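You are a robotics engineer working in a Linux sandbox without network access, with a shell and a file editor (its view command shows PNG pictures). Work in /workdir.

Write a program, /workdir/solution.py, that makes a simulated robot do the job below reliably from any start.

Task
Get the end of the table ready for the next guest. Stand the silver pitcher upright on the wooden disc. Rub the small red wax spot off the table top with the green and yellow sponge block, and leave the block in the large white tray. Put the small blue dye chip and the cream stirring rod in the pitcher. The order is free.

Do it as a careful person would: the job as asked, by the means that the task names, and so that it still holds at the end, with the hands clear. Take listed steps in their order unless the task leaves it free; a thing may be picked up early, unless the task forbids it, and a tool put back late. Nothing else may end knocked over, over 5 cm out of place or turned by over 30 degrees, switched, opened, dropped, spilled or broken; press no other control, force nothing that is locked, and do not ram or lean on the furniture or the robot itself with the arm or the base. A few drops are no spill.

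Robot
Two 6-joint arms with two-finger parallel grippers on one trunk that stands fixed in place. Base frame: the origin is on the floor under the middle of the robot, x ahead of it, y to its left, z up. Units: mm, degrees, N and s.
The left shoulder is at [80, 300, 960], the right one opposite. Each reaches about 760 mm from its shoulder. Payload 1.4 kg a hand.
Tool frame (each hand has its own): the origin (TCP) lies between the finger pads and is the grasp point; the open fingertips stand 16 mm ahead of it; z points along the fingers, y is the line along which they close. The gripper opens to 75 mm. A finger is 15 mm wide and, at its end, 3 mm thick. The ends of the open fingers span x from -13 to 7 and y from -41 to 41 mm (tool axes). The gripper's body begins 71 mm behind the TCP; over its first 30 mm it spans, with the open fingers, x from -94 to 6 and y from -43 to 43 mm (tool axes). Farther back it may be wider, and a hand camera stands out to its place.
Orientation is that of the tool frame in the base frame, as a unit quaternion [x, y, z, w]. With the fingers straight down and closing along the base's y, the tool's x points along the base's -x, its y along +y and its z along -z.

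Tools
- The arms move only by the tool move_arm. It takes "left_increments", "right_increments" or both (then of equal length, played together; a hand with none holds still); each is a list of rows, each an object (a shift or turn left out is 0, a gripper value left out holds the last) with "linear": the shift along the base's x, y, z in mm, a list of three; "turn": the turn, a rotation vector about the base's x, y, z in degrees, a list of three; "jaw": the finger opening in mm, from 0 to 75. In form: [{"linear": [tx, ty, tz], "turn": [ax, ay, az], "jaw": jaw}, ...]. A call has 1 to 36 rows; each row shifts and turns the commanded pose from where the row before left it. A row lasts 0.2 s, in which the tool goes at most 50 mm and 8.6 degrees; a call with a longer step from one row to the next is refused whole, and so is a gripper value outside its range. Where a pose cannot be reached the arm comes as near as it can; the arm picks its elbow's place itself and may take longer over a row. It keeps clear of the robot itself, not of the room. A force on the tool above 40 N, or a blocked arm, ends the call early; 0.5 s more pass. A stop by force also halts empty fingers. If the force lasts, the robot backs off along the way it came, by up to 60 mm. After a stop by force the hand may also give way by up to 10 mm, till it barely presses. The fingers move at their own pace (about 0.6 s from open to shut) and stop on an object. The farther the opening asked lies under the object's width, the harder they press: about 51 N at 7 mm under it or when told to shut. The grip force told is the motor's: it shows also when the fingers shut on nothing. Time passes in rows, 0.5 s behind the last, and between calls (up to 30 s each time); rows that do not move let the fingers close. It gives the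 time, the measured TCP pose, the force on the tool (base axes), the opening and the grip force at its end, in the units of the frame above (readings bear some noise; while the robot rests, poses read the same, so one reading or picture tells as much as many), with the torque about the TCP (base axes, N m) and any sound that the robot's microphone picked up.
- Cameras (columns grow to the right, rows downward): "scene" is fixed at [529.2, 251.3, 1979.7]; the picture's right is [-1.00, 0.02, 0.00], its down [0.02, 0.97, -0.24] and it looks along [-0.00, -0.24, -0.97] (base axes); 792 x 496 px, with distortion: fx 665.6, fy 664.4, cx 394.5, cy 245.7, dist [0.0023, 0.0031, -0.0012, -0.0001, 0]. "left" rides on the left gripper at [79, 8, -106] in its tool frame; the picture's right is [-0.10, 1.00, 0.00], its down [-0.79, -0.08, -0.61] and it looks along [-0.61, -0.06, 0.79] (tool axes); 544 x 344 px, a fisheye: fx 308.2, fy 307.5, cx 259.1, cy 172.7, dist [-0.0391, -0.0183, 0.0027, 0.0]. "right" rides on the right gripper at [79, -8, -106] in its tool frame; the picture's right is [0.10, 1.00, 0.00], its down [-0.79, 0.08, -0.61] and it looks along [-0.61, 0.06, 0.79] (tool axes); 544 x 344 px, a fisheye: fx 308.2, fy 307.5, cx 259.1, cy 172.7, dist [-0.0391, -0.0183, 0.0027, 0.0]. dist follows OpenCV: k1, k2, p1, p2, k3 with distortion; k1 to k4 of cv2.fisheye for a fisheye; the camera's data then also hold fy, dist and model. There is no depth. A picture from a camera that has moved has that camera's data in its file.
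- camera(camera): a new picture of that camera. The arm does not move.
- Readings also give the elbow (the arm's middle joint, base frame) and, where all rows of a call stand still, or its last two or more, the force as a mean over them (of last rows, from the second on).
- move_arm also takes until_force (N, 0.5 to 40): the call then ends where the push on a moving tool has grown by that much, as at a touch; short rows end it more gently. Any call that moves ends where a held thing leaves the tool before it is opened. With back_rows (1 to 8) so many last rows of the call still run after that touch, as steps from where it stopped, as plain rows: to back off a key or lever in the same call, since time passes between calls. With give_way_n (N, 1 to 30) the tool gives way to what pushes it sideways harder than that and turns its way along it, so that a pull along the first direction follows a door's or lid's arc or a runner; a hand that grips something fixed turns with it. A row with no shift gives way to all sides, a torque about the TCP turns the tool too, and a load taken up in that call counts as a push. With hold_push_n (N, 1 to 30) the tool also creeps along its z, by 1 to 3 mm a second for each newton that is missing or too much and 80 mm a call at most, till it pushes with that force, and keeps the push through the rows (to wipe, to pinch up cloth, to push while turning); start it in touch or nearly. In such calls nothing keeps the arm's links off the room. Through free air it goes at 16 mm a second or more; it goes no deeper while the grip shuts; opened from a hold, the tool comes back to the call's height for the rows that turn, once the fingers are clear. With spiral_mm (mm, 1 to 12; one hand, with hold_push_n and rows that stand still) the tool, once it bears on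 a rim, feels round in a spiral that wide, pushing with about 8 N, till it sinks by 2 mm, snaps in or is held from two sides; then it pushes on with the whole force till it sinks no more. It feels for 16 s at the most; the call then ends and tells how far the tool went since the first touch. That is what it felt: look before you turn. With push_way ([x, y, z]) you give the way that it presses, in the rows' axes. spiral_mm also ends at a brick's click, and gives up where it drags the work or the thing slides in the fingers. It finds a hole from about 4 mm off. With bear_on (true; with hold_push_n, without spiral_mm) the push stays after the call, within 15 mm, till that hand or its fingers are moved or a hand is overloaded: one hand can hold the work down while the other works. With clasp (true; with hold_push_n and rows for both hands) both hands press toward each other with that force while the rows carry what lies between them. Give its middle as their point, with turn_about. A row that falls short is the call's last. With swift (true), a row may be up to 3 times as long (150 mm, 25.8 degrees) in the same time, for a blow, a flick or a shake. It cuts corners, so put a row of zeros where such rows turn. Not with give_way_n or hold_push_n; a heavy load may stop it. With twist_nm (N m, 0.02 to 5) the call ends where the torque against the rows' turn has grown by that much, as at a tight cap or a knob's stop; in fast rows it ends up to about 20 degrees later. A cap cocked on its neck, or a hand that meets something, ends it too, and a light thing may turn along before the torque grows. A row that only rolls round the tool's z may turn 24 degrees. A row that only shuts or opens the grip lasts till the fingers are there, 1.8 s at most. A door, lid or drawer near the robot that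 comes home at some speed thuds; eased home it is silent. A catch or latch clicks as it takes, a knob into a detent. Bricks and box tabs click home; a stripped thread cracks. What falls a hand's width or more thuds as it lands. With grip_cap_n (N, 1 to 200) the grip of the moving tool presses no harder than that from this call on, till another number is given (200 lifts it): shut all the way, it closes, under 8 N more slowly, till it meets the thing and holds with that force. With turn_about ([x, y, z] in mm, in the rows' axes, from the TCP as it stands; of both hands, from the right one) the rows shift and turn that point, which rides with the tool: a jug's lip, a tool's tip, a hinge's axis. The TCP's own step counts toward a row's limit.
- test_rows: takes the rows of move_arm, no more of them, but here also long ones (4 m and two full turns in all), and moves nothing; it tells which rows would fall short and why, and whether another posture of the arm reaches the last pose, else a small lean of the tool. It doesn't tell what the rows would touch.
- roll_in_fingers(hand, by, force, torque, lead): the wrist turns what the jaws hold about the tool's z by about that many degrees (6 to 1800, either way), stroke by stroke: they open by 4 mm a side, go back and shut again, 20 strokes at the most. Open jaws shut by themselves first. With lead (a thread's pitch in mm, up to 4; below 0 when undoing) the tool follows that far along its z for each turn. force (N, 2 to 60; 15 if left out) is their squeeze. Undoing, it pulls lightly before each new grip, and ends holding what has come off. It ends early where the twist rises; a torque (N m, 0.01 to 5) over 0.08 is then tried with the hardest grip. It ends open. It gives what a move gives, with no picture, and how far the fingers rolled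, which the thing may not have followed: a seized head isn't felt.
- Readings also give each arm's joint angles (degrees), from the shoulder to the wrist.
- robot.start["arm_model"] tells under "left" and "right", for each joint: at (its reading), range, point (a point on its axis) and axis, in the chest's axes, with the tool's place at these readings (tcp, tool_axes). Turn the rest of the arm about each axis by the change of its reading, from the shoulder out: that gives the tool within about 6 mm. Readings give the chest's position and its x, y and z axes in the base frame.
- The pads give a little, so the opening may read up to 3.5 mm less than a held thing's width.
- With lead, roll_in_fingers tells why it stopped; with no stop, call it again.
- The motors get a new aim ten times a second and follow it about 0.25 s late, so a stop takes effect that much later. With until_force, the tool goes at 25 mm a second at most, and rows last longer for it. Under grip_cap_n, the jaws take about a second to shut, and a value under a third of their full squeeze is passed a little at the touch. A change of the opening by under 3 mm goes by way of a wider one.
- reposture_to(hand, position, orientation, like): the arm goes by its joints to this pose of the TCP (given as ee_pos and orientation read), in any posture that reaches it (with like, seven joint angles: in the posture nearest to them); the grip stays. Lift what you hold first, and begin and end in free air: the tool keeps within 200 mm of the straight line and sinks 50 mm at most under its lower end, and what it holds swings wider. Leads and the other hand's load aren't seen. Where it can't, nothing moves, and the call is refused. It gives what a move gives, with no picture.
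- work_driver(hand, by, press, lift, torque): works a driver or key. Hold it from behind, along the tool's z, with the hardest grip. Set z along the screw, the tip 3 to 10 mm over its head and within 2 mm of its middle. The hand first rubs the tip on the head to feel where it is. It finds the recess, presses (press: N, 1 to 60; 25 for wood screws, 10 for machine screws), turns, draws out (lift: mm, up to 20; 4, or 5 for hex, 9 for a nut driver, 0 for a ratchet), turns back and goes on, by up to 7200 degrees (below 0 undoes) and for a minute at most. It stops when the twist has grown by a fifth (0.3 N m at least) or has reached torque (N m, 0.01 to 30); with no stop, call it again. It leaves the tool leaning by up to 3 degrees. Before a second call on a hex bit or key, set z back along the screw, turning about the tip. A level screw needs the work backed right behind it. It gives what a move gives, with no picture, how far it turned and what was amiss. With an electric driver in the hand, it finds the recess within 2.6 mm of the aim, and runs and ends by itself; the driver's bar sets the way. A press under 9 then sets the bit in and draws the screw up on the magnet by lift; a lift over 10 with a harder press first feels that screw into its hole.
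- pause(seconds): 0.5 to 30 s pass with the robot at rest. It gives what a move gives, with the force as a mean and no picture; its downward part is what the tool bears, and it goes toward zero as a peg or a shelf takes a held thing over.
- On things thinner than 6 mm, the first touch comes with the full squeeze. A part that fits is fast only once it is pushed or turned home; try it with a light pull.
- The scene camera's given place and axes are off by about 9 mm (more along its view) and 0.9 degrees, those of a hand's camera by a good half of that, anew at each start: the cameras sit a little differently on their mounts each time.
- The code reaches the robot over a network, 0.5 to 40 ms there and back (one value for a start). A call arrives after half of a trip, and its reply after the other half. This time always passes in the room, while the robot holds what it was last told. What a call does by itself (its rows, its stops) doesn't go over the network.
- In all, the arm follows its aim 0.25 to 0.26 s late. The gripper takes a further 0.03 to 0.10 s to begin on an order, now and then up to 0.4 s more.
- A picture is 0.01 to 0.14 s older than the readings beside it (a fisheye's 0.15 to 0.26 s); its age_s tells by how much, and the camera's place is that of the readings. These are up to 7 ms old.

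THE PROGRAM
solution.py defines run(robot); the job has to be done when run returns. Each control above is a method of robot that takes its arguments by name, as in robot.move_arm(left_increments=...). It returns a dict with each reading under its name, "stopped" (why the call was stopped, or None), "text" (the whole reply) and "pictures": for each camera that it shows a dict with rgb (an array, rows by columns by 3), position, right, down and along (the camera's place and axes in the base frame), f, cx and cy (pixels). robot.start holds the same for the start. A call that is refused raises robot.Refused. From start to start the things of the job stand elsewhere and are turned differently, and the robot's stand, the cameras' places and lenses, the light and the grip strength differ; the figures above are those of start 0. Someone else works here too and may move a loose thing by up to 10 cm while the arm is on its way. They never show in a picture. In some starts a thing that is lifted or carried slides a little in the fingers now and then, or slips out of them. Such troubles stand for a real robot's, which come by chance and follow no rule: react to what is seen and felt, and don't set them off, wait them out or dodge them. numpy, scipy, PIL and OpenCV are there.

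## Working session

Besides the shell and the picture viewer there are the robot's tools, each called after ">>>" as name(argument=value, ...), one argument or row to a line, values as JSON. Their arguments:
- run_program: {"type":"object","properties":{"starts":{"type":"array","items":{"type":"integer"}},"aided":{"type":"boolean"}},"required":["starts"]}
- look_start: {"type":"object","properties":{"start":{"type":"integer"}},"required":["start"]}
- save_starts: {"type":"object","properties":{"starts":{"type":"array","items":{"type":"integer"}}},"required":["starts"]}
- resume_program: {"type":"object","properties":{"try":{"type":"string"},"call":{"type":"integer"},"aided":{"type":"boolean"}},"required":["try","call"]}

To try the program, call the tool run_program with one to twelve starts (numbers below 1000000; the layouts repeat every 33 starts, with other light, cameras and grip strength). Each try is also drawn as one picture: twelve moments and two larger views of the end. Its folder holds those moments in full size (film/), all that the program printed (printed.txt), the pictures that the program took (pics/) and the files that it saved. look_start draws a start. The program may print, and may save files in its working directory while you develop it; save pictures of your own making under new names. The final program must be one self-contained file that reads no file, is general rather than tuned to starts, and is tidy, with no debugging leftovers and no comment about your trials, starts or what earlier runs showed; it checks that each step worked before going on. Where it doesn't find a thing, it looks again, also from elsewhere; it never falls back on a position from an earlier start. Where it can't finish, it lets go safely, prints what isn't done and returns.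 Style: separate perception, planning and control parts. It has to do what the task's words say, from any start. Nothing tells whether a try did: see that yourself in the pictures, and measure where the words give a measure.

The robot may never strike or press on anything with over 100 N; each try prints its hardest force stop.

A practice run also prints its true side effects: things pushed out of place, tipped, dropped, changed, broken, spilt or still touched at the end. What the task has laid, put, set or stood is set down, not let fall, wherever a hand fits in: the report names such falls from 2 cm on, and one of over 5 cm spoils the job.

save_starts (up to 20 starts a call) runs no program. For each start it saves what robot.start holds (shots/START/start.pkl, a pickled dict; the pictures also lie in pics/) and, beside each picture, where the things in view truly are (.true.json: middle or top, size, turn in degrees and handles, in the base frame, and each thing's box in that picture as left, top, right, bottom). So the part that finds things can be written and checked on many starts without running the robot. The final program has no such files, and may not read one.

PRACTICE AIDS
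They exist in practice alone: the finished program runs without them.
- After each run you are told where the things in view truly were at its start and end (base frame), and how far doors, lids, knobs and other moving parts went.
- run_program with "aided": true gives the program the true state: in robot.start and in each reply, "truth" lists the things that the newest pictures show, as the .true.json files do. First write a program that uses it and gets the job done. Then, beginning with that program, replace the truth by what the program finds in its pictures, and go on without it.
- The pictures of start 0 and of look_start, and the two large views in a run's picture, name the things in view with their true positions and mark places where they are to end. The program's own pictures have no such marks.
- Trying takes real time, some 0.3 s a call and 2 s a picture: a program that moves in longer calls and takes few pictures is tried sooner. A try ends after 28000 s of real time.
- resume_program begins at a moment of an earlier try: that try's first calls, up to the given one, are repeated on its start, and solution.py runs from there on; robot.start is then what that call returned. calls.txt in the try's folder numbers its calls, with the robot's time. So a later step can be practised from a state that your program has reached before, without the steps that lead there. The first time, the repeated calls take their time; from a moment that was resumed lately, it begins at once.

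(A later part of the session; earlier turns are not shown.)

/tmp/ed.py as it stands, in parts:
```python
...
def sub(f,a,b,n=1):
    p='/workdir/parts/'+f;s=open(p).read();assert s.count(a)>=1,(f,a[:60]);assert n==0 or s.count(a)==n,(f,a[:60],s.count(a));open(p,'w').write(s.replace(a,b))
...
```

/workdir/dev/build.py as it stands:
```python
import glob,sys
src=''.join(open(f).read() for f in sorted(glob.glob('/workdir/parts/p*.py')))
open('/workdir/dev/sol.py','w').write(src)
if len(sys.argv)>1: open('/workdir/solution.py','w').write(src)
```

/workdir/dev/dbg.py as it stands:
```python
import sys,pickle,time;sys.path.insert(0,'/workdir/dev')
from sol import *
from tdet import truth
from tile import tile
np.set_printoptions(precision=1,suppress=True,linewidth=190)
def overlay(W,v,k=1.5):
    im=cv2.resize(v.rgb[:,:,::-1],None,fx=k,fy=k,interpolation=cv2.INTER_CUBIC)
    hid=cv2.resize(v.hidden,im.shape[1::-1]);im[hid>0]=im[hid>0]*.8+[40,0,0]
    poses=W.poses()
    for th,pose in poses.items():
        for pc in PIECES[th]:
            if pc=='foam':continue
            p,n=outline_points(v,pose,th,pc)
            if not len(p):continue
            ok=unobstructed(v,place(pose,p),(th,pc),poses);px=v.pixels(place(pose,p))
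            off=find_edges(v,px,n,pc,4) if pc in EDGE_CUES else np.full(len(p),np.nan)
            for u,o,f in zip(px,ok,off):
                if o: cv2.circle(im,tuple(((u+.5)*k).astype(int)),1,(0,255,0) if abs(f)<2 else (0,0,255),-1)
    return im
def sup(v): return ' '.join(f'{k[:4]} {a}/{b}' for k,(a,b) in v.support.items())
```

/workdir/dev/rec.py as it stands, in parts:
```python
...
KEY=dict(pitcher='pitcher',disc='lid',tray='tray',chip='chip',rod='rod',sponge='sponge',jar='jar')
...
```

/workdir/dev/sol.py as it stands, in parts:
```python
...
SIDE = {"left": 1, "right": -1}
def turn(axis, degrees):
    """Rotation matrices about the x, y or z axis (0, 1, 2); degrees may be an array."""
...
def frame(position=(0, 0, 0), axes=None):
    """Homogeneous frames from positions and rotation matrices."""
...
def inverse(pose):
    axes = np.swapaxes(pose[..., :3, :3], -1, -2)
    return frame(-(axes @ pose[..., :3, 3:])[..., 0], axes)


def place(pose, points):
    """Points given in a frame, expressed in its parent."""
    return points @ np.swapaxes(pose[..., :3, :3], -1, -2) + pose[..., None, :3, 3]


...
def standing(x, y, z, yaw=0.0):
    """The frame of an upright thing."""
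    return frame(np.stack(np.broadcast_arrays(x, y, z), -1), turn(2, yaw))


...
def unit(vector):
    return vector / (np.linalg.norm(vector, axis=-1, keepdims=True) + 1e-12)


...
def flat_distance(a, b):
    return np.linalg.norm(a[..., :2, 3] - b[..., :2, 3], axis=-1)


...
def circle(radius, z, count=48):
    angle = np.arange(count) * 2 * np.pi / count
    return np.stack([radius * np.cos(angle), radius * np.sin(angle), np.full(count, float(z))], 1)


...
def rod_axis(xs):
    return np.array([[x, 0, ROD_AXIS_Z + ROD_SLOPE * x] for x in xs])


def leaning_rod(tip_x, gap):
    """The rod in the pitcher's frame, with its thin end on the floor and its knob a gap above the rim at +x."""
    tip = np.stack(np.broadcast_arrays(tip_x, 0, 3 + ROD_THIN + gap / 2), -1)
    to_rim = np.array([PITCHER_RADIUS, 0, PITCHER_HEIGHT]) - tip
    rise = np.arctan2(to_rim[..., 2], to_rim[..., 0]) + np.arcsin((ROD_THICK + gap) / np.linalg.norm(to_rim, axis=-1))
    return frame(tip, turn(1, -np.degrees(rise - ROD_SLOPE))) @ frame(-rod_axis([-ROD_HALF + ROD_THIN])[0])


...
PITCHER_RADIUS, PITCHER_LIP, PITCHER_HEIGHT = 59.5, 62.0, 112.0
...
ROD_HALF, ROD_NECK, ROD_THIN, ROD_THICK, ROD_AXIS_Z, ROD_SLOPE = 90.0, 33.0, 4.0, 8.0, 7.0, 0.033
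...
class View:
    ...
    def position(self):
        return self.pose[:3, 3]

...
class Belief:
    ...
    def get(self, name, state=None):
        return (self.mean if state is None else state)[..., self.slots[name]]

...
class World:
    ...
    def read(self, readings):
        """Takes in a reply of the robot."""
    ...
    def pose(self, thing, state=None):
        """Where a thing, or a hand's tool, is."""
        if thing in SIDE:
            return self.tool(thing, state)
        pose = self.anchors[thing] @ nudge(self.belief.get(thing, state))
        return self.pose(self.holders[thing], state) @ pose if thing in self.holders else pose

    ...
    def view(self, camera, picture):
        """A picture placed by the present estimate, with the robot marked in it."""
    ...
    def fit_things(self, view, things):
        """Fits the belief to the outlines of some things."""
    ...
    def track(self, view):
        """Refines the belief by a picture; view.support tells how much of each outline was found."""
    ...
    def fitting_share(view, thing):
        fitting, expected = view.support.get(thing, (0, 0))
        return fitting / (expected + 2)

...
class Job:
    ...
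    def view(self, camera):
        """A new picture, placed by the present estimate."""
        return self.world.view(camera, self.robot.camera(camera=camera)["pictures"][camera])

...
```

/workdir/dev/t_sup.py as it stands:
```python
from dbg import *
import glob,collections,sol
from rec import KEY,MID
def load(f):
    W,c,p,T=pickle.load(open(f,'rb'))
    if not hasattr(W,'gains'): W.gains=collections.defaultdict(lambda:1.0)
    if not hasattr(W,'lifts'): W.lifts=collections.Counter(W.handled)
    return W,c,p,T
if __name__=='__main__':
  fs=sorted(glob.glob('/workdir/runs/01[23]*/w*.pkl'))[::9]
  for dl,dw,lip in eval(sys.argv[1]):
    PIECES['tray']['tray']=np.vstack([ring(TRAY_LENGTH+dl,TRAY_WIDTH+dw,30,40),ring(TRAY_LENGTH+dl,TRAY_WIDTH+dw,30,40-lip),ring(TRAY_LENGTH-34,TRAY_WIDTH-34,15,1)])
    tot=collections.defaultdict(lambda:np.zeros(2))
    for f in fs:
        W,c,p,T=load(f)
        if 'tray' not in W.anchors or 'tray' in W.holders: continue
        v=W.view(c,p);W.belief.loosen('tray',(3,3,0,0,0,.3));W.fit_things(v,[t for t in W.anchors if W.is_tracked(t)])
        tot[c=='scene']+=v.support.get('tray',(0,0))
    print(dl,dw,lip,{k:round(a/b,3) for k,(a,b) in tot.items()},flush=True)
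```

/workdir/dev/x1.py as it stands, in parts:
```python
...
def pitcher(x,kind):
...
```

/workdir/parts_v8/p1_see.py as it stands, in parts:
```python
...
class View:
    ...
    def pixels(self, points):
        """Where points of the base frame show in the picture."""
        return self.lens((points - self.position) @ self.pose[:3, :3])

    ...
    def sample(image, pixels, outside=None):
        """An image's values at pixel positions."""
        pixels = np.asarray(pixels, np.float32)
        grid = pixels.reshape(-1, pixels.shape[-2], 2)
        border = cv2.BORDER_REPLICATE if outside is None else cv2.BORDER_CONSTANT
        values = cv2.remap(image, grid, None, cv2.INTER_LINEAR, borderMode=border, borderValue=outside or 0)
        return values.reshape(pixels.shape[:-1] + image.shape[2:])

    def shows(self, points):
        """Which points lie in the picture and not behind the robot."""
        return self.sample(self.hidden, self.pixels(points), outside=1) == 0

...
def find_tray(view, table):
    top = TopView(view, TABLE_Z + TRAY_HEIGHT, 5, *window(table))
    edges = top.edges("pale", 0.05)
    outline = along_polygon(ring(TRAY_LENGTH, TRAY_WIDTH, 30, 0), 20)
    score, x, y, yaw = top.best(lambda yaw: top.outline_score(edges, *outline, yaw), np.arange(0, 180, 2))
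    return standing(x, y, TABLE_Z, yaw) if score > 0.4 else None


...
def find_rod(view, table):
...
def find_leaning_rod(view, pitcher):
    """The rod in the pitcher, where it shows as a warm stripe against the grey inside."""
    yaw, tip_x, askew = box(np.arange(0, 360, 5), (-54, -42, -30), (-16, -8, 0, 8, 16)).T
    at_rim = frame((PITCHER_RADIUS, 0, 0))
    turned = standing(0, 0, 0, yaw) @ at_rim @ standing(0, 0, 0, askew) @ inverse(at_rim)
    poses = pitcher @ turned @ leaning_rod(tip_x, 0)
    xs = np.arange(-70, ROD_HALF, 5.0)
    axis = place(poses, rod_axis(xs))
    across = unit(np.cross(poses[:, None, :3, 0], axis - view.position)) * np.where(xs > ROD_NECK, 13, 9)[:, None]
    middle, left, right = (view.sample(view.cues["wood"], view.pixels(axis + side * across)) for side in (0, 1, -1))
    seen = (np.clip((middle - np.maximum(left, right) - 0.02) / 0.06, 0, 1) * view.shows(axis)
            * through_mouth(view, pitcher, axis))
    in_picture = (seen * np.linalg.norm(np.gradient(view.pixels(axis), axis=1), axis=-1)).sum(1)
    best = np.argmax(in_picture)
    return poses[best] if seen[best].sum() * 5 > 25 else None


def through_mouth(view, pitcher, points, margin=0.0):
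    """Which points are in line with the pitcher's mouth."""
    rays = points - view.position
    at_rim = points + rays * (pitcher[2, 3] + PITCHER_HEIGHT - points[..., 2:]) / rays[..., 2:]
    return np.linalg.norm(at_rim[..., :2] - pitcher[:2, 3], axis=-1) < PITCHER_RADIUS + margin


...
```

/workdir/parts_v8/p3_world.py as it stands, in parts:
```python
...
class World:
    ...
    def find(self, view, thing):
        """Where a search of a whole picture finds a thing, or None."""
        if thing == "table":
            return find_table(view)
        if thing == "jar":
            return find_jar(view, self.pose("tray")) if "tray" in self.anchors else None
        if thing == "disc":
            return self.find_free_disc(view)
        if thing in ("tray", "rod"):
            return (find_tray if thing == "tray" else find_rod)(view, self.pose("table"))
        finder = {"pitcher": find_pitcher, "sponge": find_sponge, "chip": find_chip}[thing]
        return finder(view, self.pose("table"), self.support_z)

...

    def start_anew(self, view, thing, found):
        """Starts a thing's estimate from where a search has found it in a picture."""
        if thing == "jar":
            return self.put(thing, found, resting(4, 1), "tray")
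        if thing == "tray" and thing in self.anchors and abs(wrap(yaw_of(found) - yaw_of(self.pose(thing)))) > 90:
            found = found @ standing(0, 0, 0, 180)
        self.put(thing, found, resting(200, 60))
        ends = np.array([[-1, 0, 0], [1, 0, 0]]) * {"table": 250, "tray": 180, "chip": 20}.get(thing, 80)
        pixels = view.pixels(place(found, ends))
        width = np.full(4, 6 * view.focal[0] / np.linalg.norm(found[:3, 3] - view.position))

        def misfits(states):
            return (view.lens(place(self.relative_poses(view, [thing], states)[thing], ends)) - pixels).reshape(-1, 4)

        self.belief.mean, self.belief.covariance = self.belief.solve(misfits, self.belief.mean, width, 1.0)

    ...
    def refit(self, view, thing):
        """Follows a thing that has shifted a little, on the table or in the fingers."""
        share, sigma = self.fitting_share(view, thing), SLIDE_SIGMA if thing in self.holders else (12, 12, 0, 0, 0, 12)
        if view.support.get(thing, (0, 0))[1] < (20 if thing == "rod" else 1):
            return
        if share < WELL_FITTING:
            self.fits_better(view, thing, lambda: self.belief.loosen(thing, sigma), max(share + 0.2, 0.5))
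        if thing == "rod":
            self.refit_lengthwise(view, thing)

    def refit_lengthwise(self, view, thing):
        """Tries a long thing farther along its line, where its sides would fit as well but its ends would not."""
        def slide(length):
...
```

View /workdir/view/t.png

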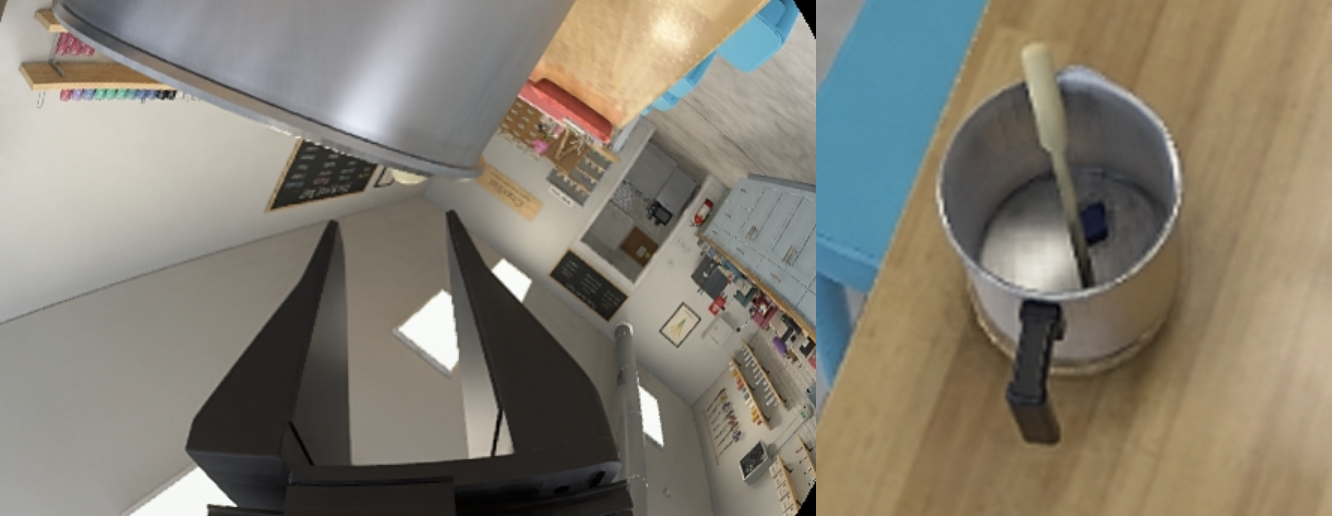

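```bash
cd /workdir/dev; cat > a.py <<'E'
from t_sup import *
np.set_printoptions(precision=2)
W,c,p,T=load(f'/workdir/runs/037_start51017/w068.pkl');view=W.track(W.view(c,p));pitcher=W.pose('pitcher')
yaw, tip_x, askew = box(np.arange(0, 360, 5), (-54, -42, -30), (-16, -8, 0, 8, 16)).T
at_rim = frame((PITCHER_RADIUS, 0, 0))
turned = standing(0, 0, 0, yaw) @ at_rim @ standing(0, 0, 0, askew) @ inverse(at_rim)
poses = pitcher @ turned @ leaning_rod(tip_x, 0)
xs = np.arange(-70, ROD_HALF, 5.0)
axis = place(poses, rod_axis(xs))
across = unit(np.cross(poses[:, None, :3, 0], axis - view.position)) * np.where(xs > ROD_NECK, 13, 9)[:, None]
middle, left, right = (view.sample(view.cues["wood"], view.pixels(axis + side * across)) for side in (0, 1, -1))
seen = (np.clip((middle - np.maximum(left, right) - 0.02) / 0.06, 0, 1) * view.shows(axis)* through_mouth(view, pitcher, axis))
b=np.argmax(seen.sum(1));print(yaw[b],tip_x[b],askew[b],seen[b].sum()*5);print(middle[b],left[b],right[b],view.shows(axis)[b]*1,through_mouth(view, pitcher, axis)[b]*1,sep='\n')
E
python3 a.py; sed -n 1,30p ../parts/p1_see.py; ls t_*.py | tr '\n' ' '
```

```text
15.0 -54.0 0.0 26.691954
[0.06 0.06 0.06 0.06 0.06 0.06 0.05 0.05 0.05 0.05 0.05 0.04 0.04 0.04 0.04 0.03 0.03 0.03 0.03 0.03 0.03 0.03 0.03 0.03 0.03 0.03 0.03 0.03 0.02 0.02 0.02 0.01]
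[-0.   -0.   -0.    0.    0.01  0.01  0.01  0.   -0.01 -0.05 -0.08 -0.08 -0.07 -0.06 -0.05 -0.03 -0.02  0.    0.02  0.04  0.05  0.02  0.03  0.02  0.02  0.03  0.03  0.03  0.03  0.03  0.02
  0.01]
[0.   0.   0.   0.   0.   0.   0.01 0.01 0.01 0.01 0.01 0.01 0.02 0.02 0.02 0.02 0.02 0.02 0.02 0.02 0.02 0.02 0.02 0.02 0.02 0.02 0.02 0.02 0.02 0.02 0.02 0.02]
[1 1 1 1 1 1 1 1 1 1 1 1 1 1 1 1 1 1 1 1 1 1 1 1 1 1 1 1 1 1 1 1]
[1 1 1 1 1 1 1 1 1 1 1 1 1 1 1 1 1 1 1 1 1 1 1 1 1 1 1 1 1 1 1 1]


# ======================================================================================
# Perception: pictures, and searching them for things
# ======================================================================================

def colour_cues(rgb):
    """Per-pixel measures, each of which is higher on some thing than around it."""
    r, g, b = (rgb[..., i].astype(np.float32) for i in range(3))
    total = r + g + b + 60
    warm, red, light = (r - b) / total, (r - g) / total, np.log(r + g + 80)
    return {"wood": warm, "red": red, "light": light, "dark": -0.3 * light,
            "pale": 0.15 * np.log(b + 40) - 0.7 * warm,
            "green": (g - np.maximum(r, b)) / total,
            "blue": (b - np.maximum(r, g)) / total,
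            "cream": 0.06 * light - red}


def white_balance(picture):
    """The gains that take a camera's colour cast out of the nearly grey parts of its picture."""
    rgb = picture["rgb"].reshape(-1, 3).astype(float)
    top = rgb.max(1)
    grey = rgb[(top > 60) & (top < 235) & (np.ptp(rgb, axis=1) < 0.2 * top)]
    return np.median(grey.mean(1, keepdims=True) / grey, 0) if len(grey) > 0.1 * len(rgb) else np.ones(3)


class View:
    """A picture with its lens and the best estimate of where it was taken from."""

    def __init__(self, picture, gains=1.0):
t_agree.py t_chip.py t_disc.py t_first.py t_load.py t_plan.py t_slide.py t_str.py t_sup.py t_tab.py t_track.py t_vis.py t_wax.py 
```

```bash
cd /workdir/dev; cat >> a.py <<'E'
b=np.argmax(middle.sum(1)*(np.abs(yaw-195)<20));print(yaw[b],tip_x[b],askew[b],seen[b].sum()*5);print(middle[b],left[b],right[b],view.shows(axis)[b]*1,through_mouth(view, pitcher, axis)[b]*1,sep='\n')
ip=(seen * np.linalg.norm(np.gradient(view.pixels(axis), axis=1), axis=-1)).sum(1);b=np.argmax(ip);print(yaw[b],tip_x[b],askew[b],seen[b].sum()*5,ip[b]);print(middle[b],left[b],right[b],sep='\n')
for cue in ('red','cream','light'):
    m,l,r=(view.sample(view.cues[cue], view.pixels(axis[b] + side * across[b])) for side in (0, 1, -1));print(cue,m-(l+r)/2)
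E
python3 a.py | tail -n +10
```

```text
[0.02 0.02 0.02 0.02 0.02 0.02 0.02 0.02 0.02 0.01 0.01 0.   0.   0.   0.   0.02 0.03 0.04 0.05 0.05 0.05 0.06 0.05 0.04 0.04 0.04 0.08 0.09 0.09 0.11 0.14 0.15]
[ 0.03  0.04  0.04  0.03  0.04  0.02 -0.05 -0.09 -0.1  -0.09 -0.    0.01  0.   -0.   -0.01  0.01  0.03  0.04  0.05  0.04  0.03  0.01  0.   -0.01 -0.03 -0.04 -0.02  0.1   0.15  0.15  0.15
  0.16]
[1 1 1 1 1 1 1 1 1 1 1 1 1 1 1 1 1 1 1 1 1 1 1 1 1 1 1 1 1 1 1 1]
[1 1 1 1 1 1 1 1 1 1 1 1 1 1 1 1 1 1 1 1 1 1 1 1 1 1 0 0 0 0 0 0]
190.0 -30.0 0.0 19.257889 9.082456213746624
[0.02 0.03 0.03 0.03 0.03 0.03 0.03 0.04 0.04 0.05 0.05 0.06 0.05 0.06 0.06 0.06 0.06 0.06 0.07 0.07 0.07 0.07 0.07 0.07 0.07 0.07 0.07 0.09 0.11 0.12 0.14 0.15]
[0.02 0.02 0.02 0.02 0.02 0.02 0.02 0.02 0.02 0.01 0.01 0.   0.   0.   0.   0.02 0.03 0.04 0.05 0.05 0.05 0.06 0.05 0.04 0.04 0.04 0.08 0.09 0.09 0.11 0.14 0.15]
[ 0.03  0.04  0.04  0.03  0.04  0.02 -0.05 -0.09 -0.1  -0.09 -0.    0.01  0.   -0.   -0.01  0.01  0.03  0.04  0.05  0.04  0.03  0.01  0.   -0.01 -0.03 -0.04 -0.02  0.1   0.15  0.15  0.15
  0.16]
red [ 0.   -0.   -0.    0.    0.   -0.    0.    0.01  0.01  0.01  0.01  0.01  0.01  0.01  0.01  0.   -0.01 -0.01 -0.   -0.   -0.   -0.    0.    0.01  0.02  0.02  0.01 -0.01 -0.01 -0.01 -0.
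 -0.  ]
cream [ 0.01  0.02  0.02  0.01  0.01  0.01  0.01 -0.   -0.    0.01  0.01  0.01  0.01  0.01  0.02  0.03  0.03  0.02  0.01  0.01  0.01  0.03  0.02  0.01 -0.   -0.02 -0.02  0.01  0.01  0.01  0.
  0.  ]
light [ 0.24  0.25  0.26  0.24  0.18  0.19  0.14  0.12  0.22  0.33  0.28  0.26  0.31  0.35  0.5   0.44  0.33  0.27  0.14  0.13  0.18  0.4   0.44  0.41  0.27  0.03 -0.11 -0.04 -0.06 -0.03  0.
  0.01]
```

```bash
cd /workdir/dev; cat > t_lean.py <<'E'
from t_sup import *
import re,os
half=int(sys.argv[1]);out=[]
def scores(view,pitcher):
    yaw, tip_x, askew = box(np.arange(0, 360, 5), (-54, -42, -30), (-16, -8, 0, 8, 16)).T
    at_rim = frame((PITCHER_RADIUS, 0, 0))
    turned = standing(0, 0, 0, yaw) @ at_rim @ standing(0, 0, 0, askew) @ inverse(at_rim)
    poses = pitcher @ turned @ leaning_rod(tip_x, 0)
    xs = np.arange(-70, ROD_HALF, 5.0)
    axis = place(poses, rod_axis(xs))
    across = unit(np.cross(poses[:, None, :3, 0], axis - view.position)) * np.where(xs > ROD_NECK, 13, 9)[:, None]
    px=[view.pixels(axis + side * across) for side in (0,1,-1)];ok=view.shows(axis)*through_mouth(view, pitcher, axis);g=np.linalg.norm(np.gradient(px[0], axis=1), axis=-1)
    S={c:[view.sample(view.cues[c],u) for u in px] for c in ('wood','cream','red')};res={}
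    for name,cue in dict(w=lambda i:S['wood'][i],wc=lambda i:S['wood'][i]+S['cream'][i],wr=lambda i:S['wood'][i]-S['red'][i],w2r=lambda i:S['wood'][i]-2*S['red'][i],w2c=lambda i:S['wood'][i]+2*S['cream'][i],wcr=lambda i:S['wood'][i]+S['cream'][i]-S['red'][i]).items():
      for off,sc in ((.02,.06),(.015,.03),(.02,.02),(.01,.02)):
        seen=np.clip((cue(0)-np.maximum(cue(1),cue(2))-off)/sc,0,1)*ok;b=np.argmax((seen*g).sum(1));res[name,off,sc]=(seen[b].sum()*5,place(poses[b],np.array([[0,0,7.]]))[0]-pitcher[:3,3])
    return res
fs=[f for f in sorted(glob.glob('/workdir/runs/0[23]*/full.txt')) if int(f.split('/')[-2][:3])>=26]
for f in fs[half::2]:
    d=os.path.dirname(f);L=open(f).read().split('\n');last=None;ks=[]
    for l in L:
        m=re.match(r'  (\d+) #(\d+) t\d+ (\w+)',l)
        if m: last=m
        if l.startswith('   after') and last[3]=='scene': ks.append(int(last[1]))
    for k in ks[-4:]:
        try: W,c,p,T=load(f'{d}/w{k:03d}.pkl')
        except Exception: continue
        t={n:[x for x in T if KEY[n] in x['name']] for n in ('rod','pitcher')}
        if 'pitcher' not in W.anchors or not t['rod'] or not t['pitcher']: continue
        v=W.view(c,p);W.fit_things(v,['pitcher'])
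        if W.fitting_share(v,'pitcher')<.6: continue
        r=np.array(t['rod'][0]['centre']);pt=t['pitcher'][0];pc=np.array(pt['centre'])-27.5*turn(2,pt['yaw'])[:,0]-56*UP
        out.append((d,k,r[2]>950,r-pc,scores(v,W.pose('pitcher'))))
pickle.dump(out,open(f'/tmp/lean{half}.pkl','wb'))
E
(python3 t_lean.py 0 & python3 t_lean.py 1; wait); python3 - <<'E'
import pickle,numpy as np
np.set_printoptions(precision=0,suppress=True)
o=sum([pickle.load(open(f'/tmp/lean{h}.pkl','rb')) for h in (0,1)],[]);print(len(o),sum(x[2] for x in o))
for k in o[0][4]:
    P=np.sort([x[4][k][0] for x in o if x[2]]);N=np.sort([x[4][k][0] for x in o if not x[2]]);E=np.sort([np.linalg.norm(x[4][k][1]-x[3]) for x in o if x[2]])
    print(k,'pos',P[:6],'neg',N[-6:],'err',E[-4:])
E
```

```text
322 148
('w', 0.02, 0.06) pos [13. 19. 25. 26. 27. 28.] neg [5. 6. 6. 6. 6. 8.] err [16. 16. 16. 31.]
('w', 0.015, 0.03) pos [44. 47. 47. 49. 51. 58.] neg [15. 17. 17. 17. 18. 21.] err [21. 22. 23. 30.]
('w', 0.02, 0.02) pos [40. 44. 44. 50. 51. 59.] neg [15. 19. 19. 19. 19. 22.] err [21. 22. 30. 31.]
('w', 0.01, 0.02) pos [58. 60. 60. 65. 66. 79.] neg [27. 28. 30. 30. 33. 33.] err [23. 23. 30. 30.]
('wc', 0.02, 0.06) pos [28. 31. 32. 33. 33. 33.] neg [ 4.  5.  5.  6.  7. 12.] err [15. 16. 16. 16.]
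('wc', 0.015, 0.03) pos [41. 42. 45. 49. 52. 52.] neg [13. 15. 16. 16. 20. 30.] err [16. 22. 22. 22.]
('wc', 0.02, 0.02) pos [43. 43. 51. 52. 52. 53.] neg [13. 15. 15. 18. 22. 29.] err [17. 22. 22. 22.]
('wc', 0.01, 0.02) pos [50. 50. 53. 57. 60. 63.] neg [23. 27. 29. 30. 36. 37.] err [17. 22. 22. 22.]
('wr', 0.02, 0.06) pos [11. 16. 18. 19. 19. 19.] neg [0. 0. 0. 0. 0. 1.] err [16. 16. 16. 31.]
('wr', 0.015, 0.03) pos [38. 39. 41. 42. 49. 49.] neg [3. 3. 3. 3. 4. 4.] err [16. 28. 28. 31.]
('wr', 0.02, 0.02) pos [33. 40. 42. 44. 46. 48.] neg [1. 1. 1. 1. 1. 3.] err [22. 28. 30. 31.]
('wr', 0.01, 0.02) pos [52. 54. 68. 69. 71. 75.] neg [ 8.  9. 11. 12. 12. 14.] err [22. 22. 23. 30.]
('w2r', 0.02, 0.06) pos [ 6.  7.  8.  8. 10. 10.] neg [0. 0. 0. 0. 0. 0.] err [16. 16. 16. 16.]
('w2r', 0.015, 0.03) pos [26. 28. 29. 29. 30. 30.] neg [1. 1. 1. 1. 1. 2.] err [16. 16. 16. 16.]
('w2r', 0.02, 0.02) pos [19. 21. 24. 24. 29. 29.] neg [0. 0. 0. 0. 0. 1.] err [16. 16. 16. 16.]
('w2r', 0.01, 0.02) pos [45. 46. 53. 57. 63. 64.] neg [ 5.  5.  6.  6.  7. 10.] err [16. 16. 29. 29.]
('w2c', 0.02, 0.06) pos [11. 14. 14. 15. 15. 15.] neg [14. 14. 14. 16. 17. 25.] err [16. 20. 29. 31.]
('w2c', 0.015, 0.03) pos [28. 34. 35. 35. 37. 37.] neg [27. 27. 29. 31. 37. 40.] err [22. 22. 29. 31.]
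('w2c', 0.02, 0.02) pos [29. 31. 33. 34. 37. 38.] neg [27. 28. 29. 31. 34. 42.] err [18. 22. 29. 31.]
('w2c', 0.01, 0.02) pos [36. 38. 41. 46. 47. 47.] neg [35. 37. 39. 40. 41. 50.] err [22. 29. 30. 31.]
('wcr', 0.02, 0.06) pos [10. 13. 14. 14. 15. 15.] neg [6. 6. 6. 6. 7. 8.] err [16. 16. 16. 29.]
('wcr', 0.015, 0.03) pos [35. 36. 36. 39. 41. 43.] neg [14. 15. 15. 15. 16. 21.] err [16. 16. 16. 16.]
('wcr', 0.02, 0.02) pos [24. 31. 33. 36. 38. 40.] neg [15. 15. 16. 16. 19. 23.] err [16. 16. 16. 16.]
('wcr', 0.01, 0.02) pos [45. 46. 48. 49. 50. 50.] neg [25. 26. 26. 28. 28. 35.] err [17. 22. 22. 22.]
```

```bash
cd /workdir/dev; python3 - <<'E'
from ed import *
sub('p1_see.py','''    return {"wood": warm, "red": red, "light": light, "dark": -0.3 * light,''','''    return {"wood": warm, "red": red, "yellow": warm - red, "light": light, "dark": -0.3 * light,''')
sub('p1_see.py','shows as a warm stripe','shows as a yellowish stripe')
sub('p1_see.py','''(view.sample(view.cues["wood"], view.pixels(axis + side * across)) for side in (0, 1, -1))
    seen = (np.clip((middle - np.maximum(left, right) - 0.02) / 0.06, 0, 1)''','''(view.sample(view.cues["yellow"], view.pixels(axis + side * across)) for side in (0, 1, -1))
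    seen = (np.clip((middle - np.maximum(left, right) - 0.01) / 0.02, 0, 1)''')
sub('p1_see.py','seen[best].sum() * 5 > 25','seen[best].sum() * 5 > 34')
sub('p3_world.py','''        if thing in ("tray", "rod"):
            return (find_tray if thing == "tray" else find_rod)(view, self.pose("table"))
''','''        if thing == "rod":
            return self.find_free_rod(view)
        if thing == "tray":
            return find_tray(view, self.pose("table"))
''')
sub('p3_world.py','''    def start_anew(self''','''    def find_free_rod(self, view):
        """The rod lying on the table, unless it would lie through the pitcher."""
        found = find_rod(view, self.pose("table"))
        if found is None or "pitcher" not in self.anchors:
            return found
        along = frame(place(found, rod_axis(np.linspace(-ROD_HALF, ROD_HALF, 19))))
        return None if flat_distance(along, self.pose("pitcher")).min() < PITCHER_RADIUS - 15 else found

    def start_anew(self''')
E
cd ..; python3 dev/build.py; python3 dev/lint.py; cd dev; cat > a.py <<'E'
from t_sup import *
import re,os
n=collections.Counter()
for f in sorted(glob.glob('/workdir/runs/03[67]*/full.txt'))[int(sys.argv[1])::2]:
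    d=os.path.dirname(f)
    for l in open(f):
        m=re.match(r'  (\d+) #(\d+) t\d+ (left|right).* pitc (\d+)',l)
        if not m or int(m[4])<15: continue
        W,c,p,T=load(f'{d}/w{int(m[1]):03d}.pkl')
        if W.holders.get('rod') in SIDE: continue
        v=W.view(c,p);W.fit_things(v,['pitcher']);r=find_leaning_rod(v,W.pose('pitcher')) is not None;t=W.holders.get('rod')=='pitcher';n[t,r]+=1
        if r and not t: print('FP',d,m[1])
print(n)
E
(python3 a.py 0 & python3 a.py 1; wait)
```

```text
unused []
dups set()
attrs never read set()
FP /workdir/runs/036_start50011 32
FP /workdir/runs/036_start50011 34
FP /workdir/runs/036_start51001 32
FP /workdir/runs/036_start51001 34
FP /workdir/runs/037_start51013 47
FP /workdir/runs/037_start51017 33
FP /workdir/runs/037_start51017 38
FP /workdir/runs/037_start51017 52
Counter({(False, False): 185, (True, False): 53, (False, True): 8, (True, True): 3})
FP /workdir/runs/036_start51000 25
FP /workdir/runs/036_start51000 43
FP /workdir/runs/036_start51006 41
FP /workdir/runs/036_start51010 30
FP /workdir/runs/036_start51010 32
FP /workdir/runs/037_start51018 35
FP /workdir/runs/037_start51018 41
FP /workdir/runs/037_start51018 43
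Counter({(False, False): 206, (True, False): 38, (False, True): 8, (True, True): 6})
```

```bash
cd /workdir/dev; cat > b.py <<'E'
from t_sup import *
ims=[]
for d,k in [('036_start50011',32),('037_start51013',47),('037_start51017',33),('037_start51017',52),('036_start51000',25),('036_start51000',43),('036_start51006',41),('036_start51010',30),('037_start51018',41)]:
    W,c,p,T=load(f'/workdir/runs/{d}/w{k:03d}.pkl');v=W.view(c,p);W.fit_things(v,['pitcher']);r=find_leaning_rod(v,W.pose('pitcher'));im=v.rgb[:,:,::-1].copy()
    ax=place(r,rod_axis(np.arange(-70,90,5.)))
    for u,ok in zip(v.pixels(ax),through_mouth(v,W.pose('pitcher'),ax)): cv2.circle(im,tuple(u.astype(int)),2,(0,255,0) if ok else (0,0,255),-1)
    print(d,k,v.position[2]-W.pose('pitcher')[2,3]);ims.append(cv2.resize(im,None,fx=.75,fy=.75))
cv2.imwrite('../view/t.png',np.vstack([np.hstack(ims[i:i+3]) for i in (0,3,6)]))
E
python3 b.py
```

```text
036_start50011 32 162.53229625599192
037_start51013 47 165.20133279239417
037_start51017 33 213.67628003380128
037_start51017 52 234.53982422857564
036_start51000 25 229.20550568889678
036_start51000 43 190.99501745487123
036_start51006 41 166.5224341317462
036_start51010 30 160.91266057284486
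037_start51018 41 162.93460575516497
```

View /workdir/view/t.png

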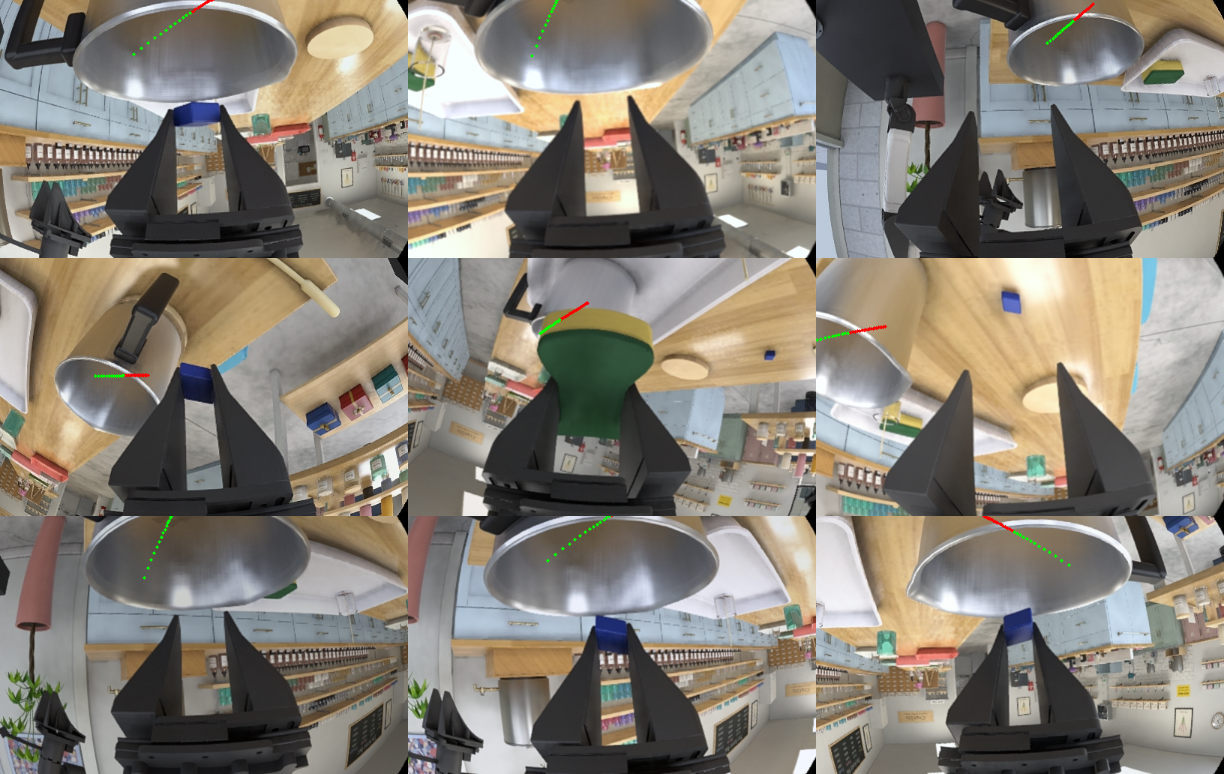

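```bash
cd /workdir/dev; python3 - <<'E'
from ed import *
sub('p1_see.py','''shows as a yellowish stripe against the grey inside."""''','''shows as a yellowish stripe against the grey inside; from afar, a faint one."""''')
sub('p1_see.py','''    seen = (np.clip((middle - np.maximum(left, right) - 0.01) / 0.02, 0, 1)''','''    faintest = 0.01 if np.linalg.norm(view.position - pitcher[:3, 3]) > 600 else 0.025
    seen = (np.clip((middle - np.maximum(left, right) - faintest) / 0.02, 0, 1)''')
E
cd ..; python3 dev/build.py; python3 dev/lint.py;  awk 'length>120' dev/sol.py; cd dev; (python3 a.py 0 & python3 a.py 1; wait)
```

```text
unused []
dups set()
attrs never read set()
FP /workdir/runs/036_start50011 34
FP /workdir/runs/036_start51001 32
FP /workdir/runs/036_start51001 34
FP /workdir/runs/037_start51017 33
Counter({(False, False): 189, (True, False): 53, (False, True): 4, (True, True): 3})
FP /workdir/runs/036_start51010 30
FP /workdir/runs/036_start51010 32
FP /workdir/runs/037_start51012 28
FP /workdir/runs/037_start51018 43
Counter({(False, False): 210, (True, False): 40, (True, True): 4, (False, True): 4})
```

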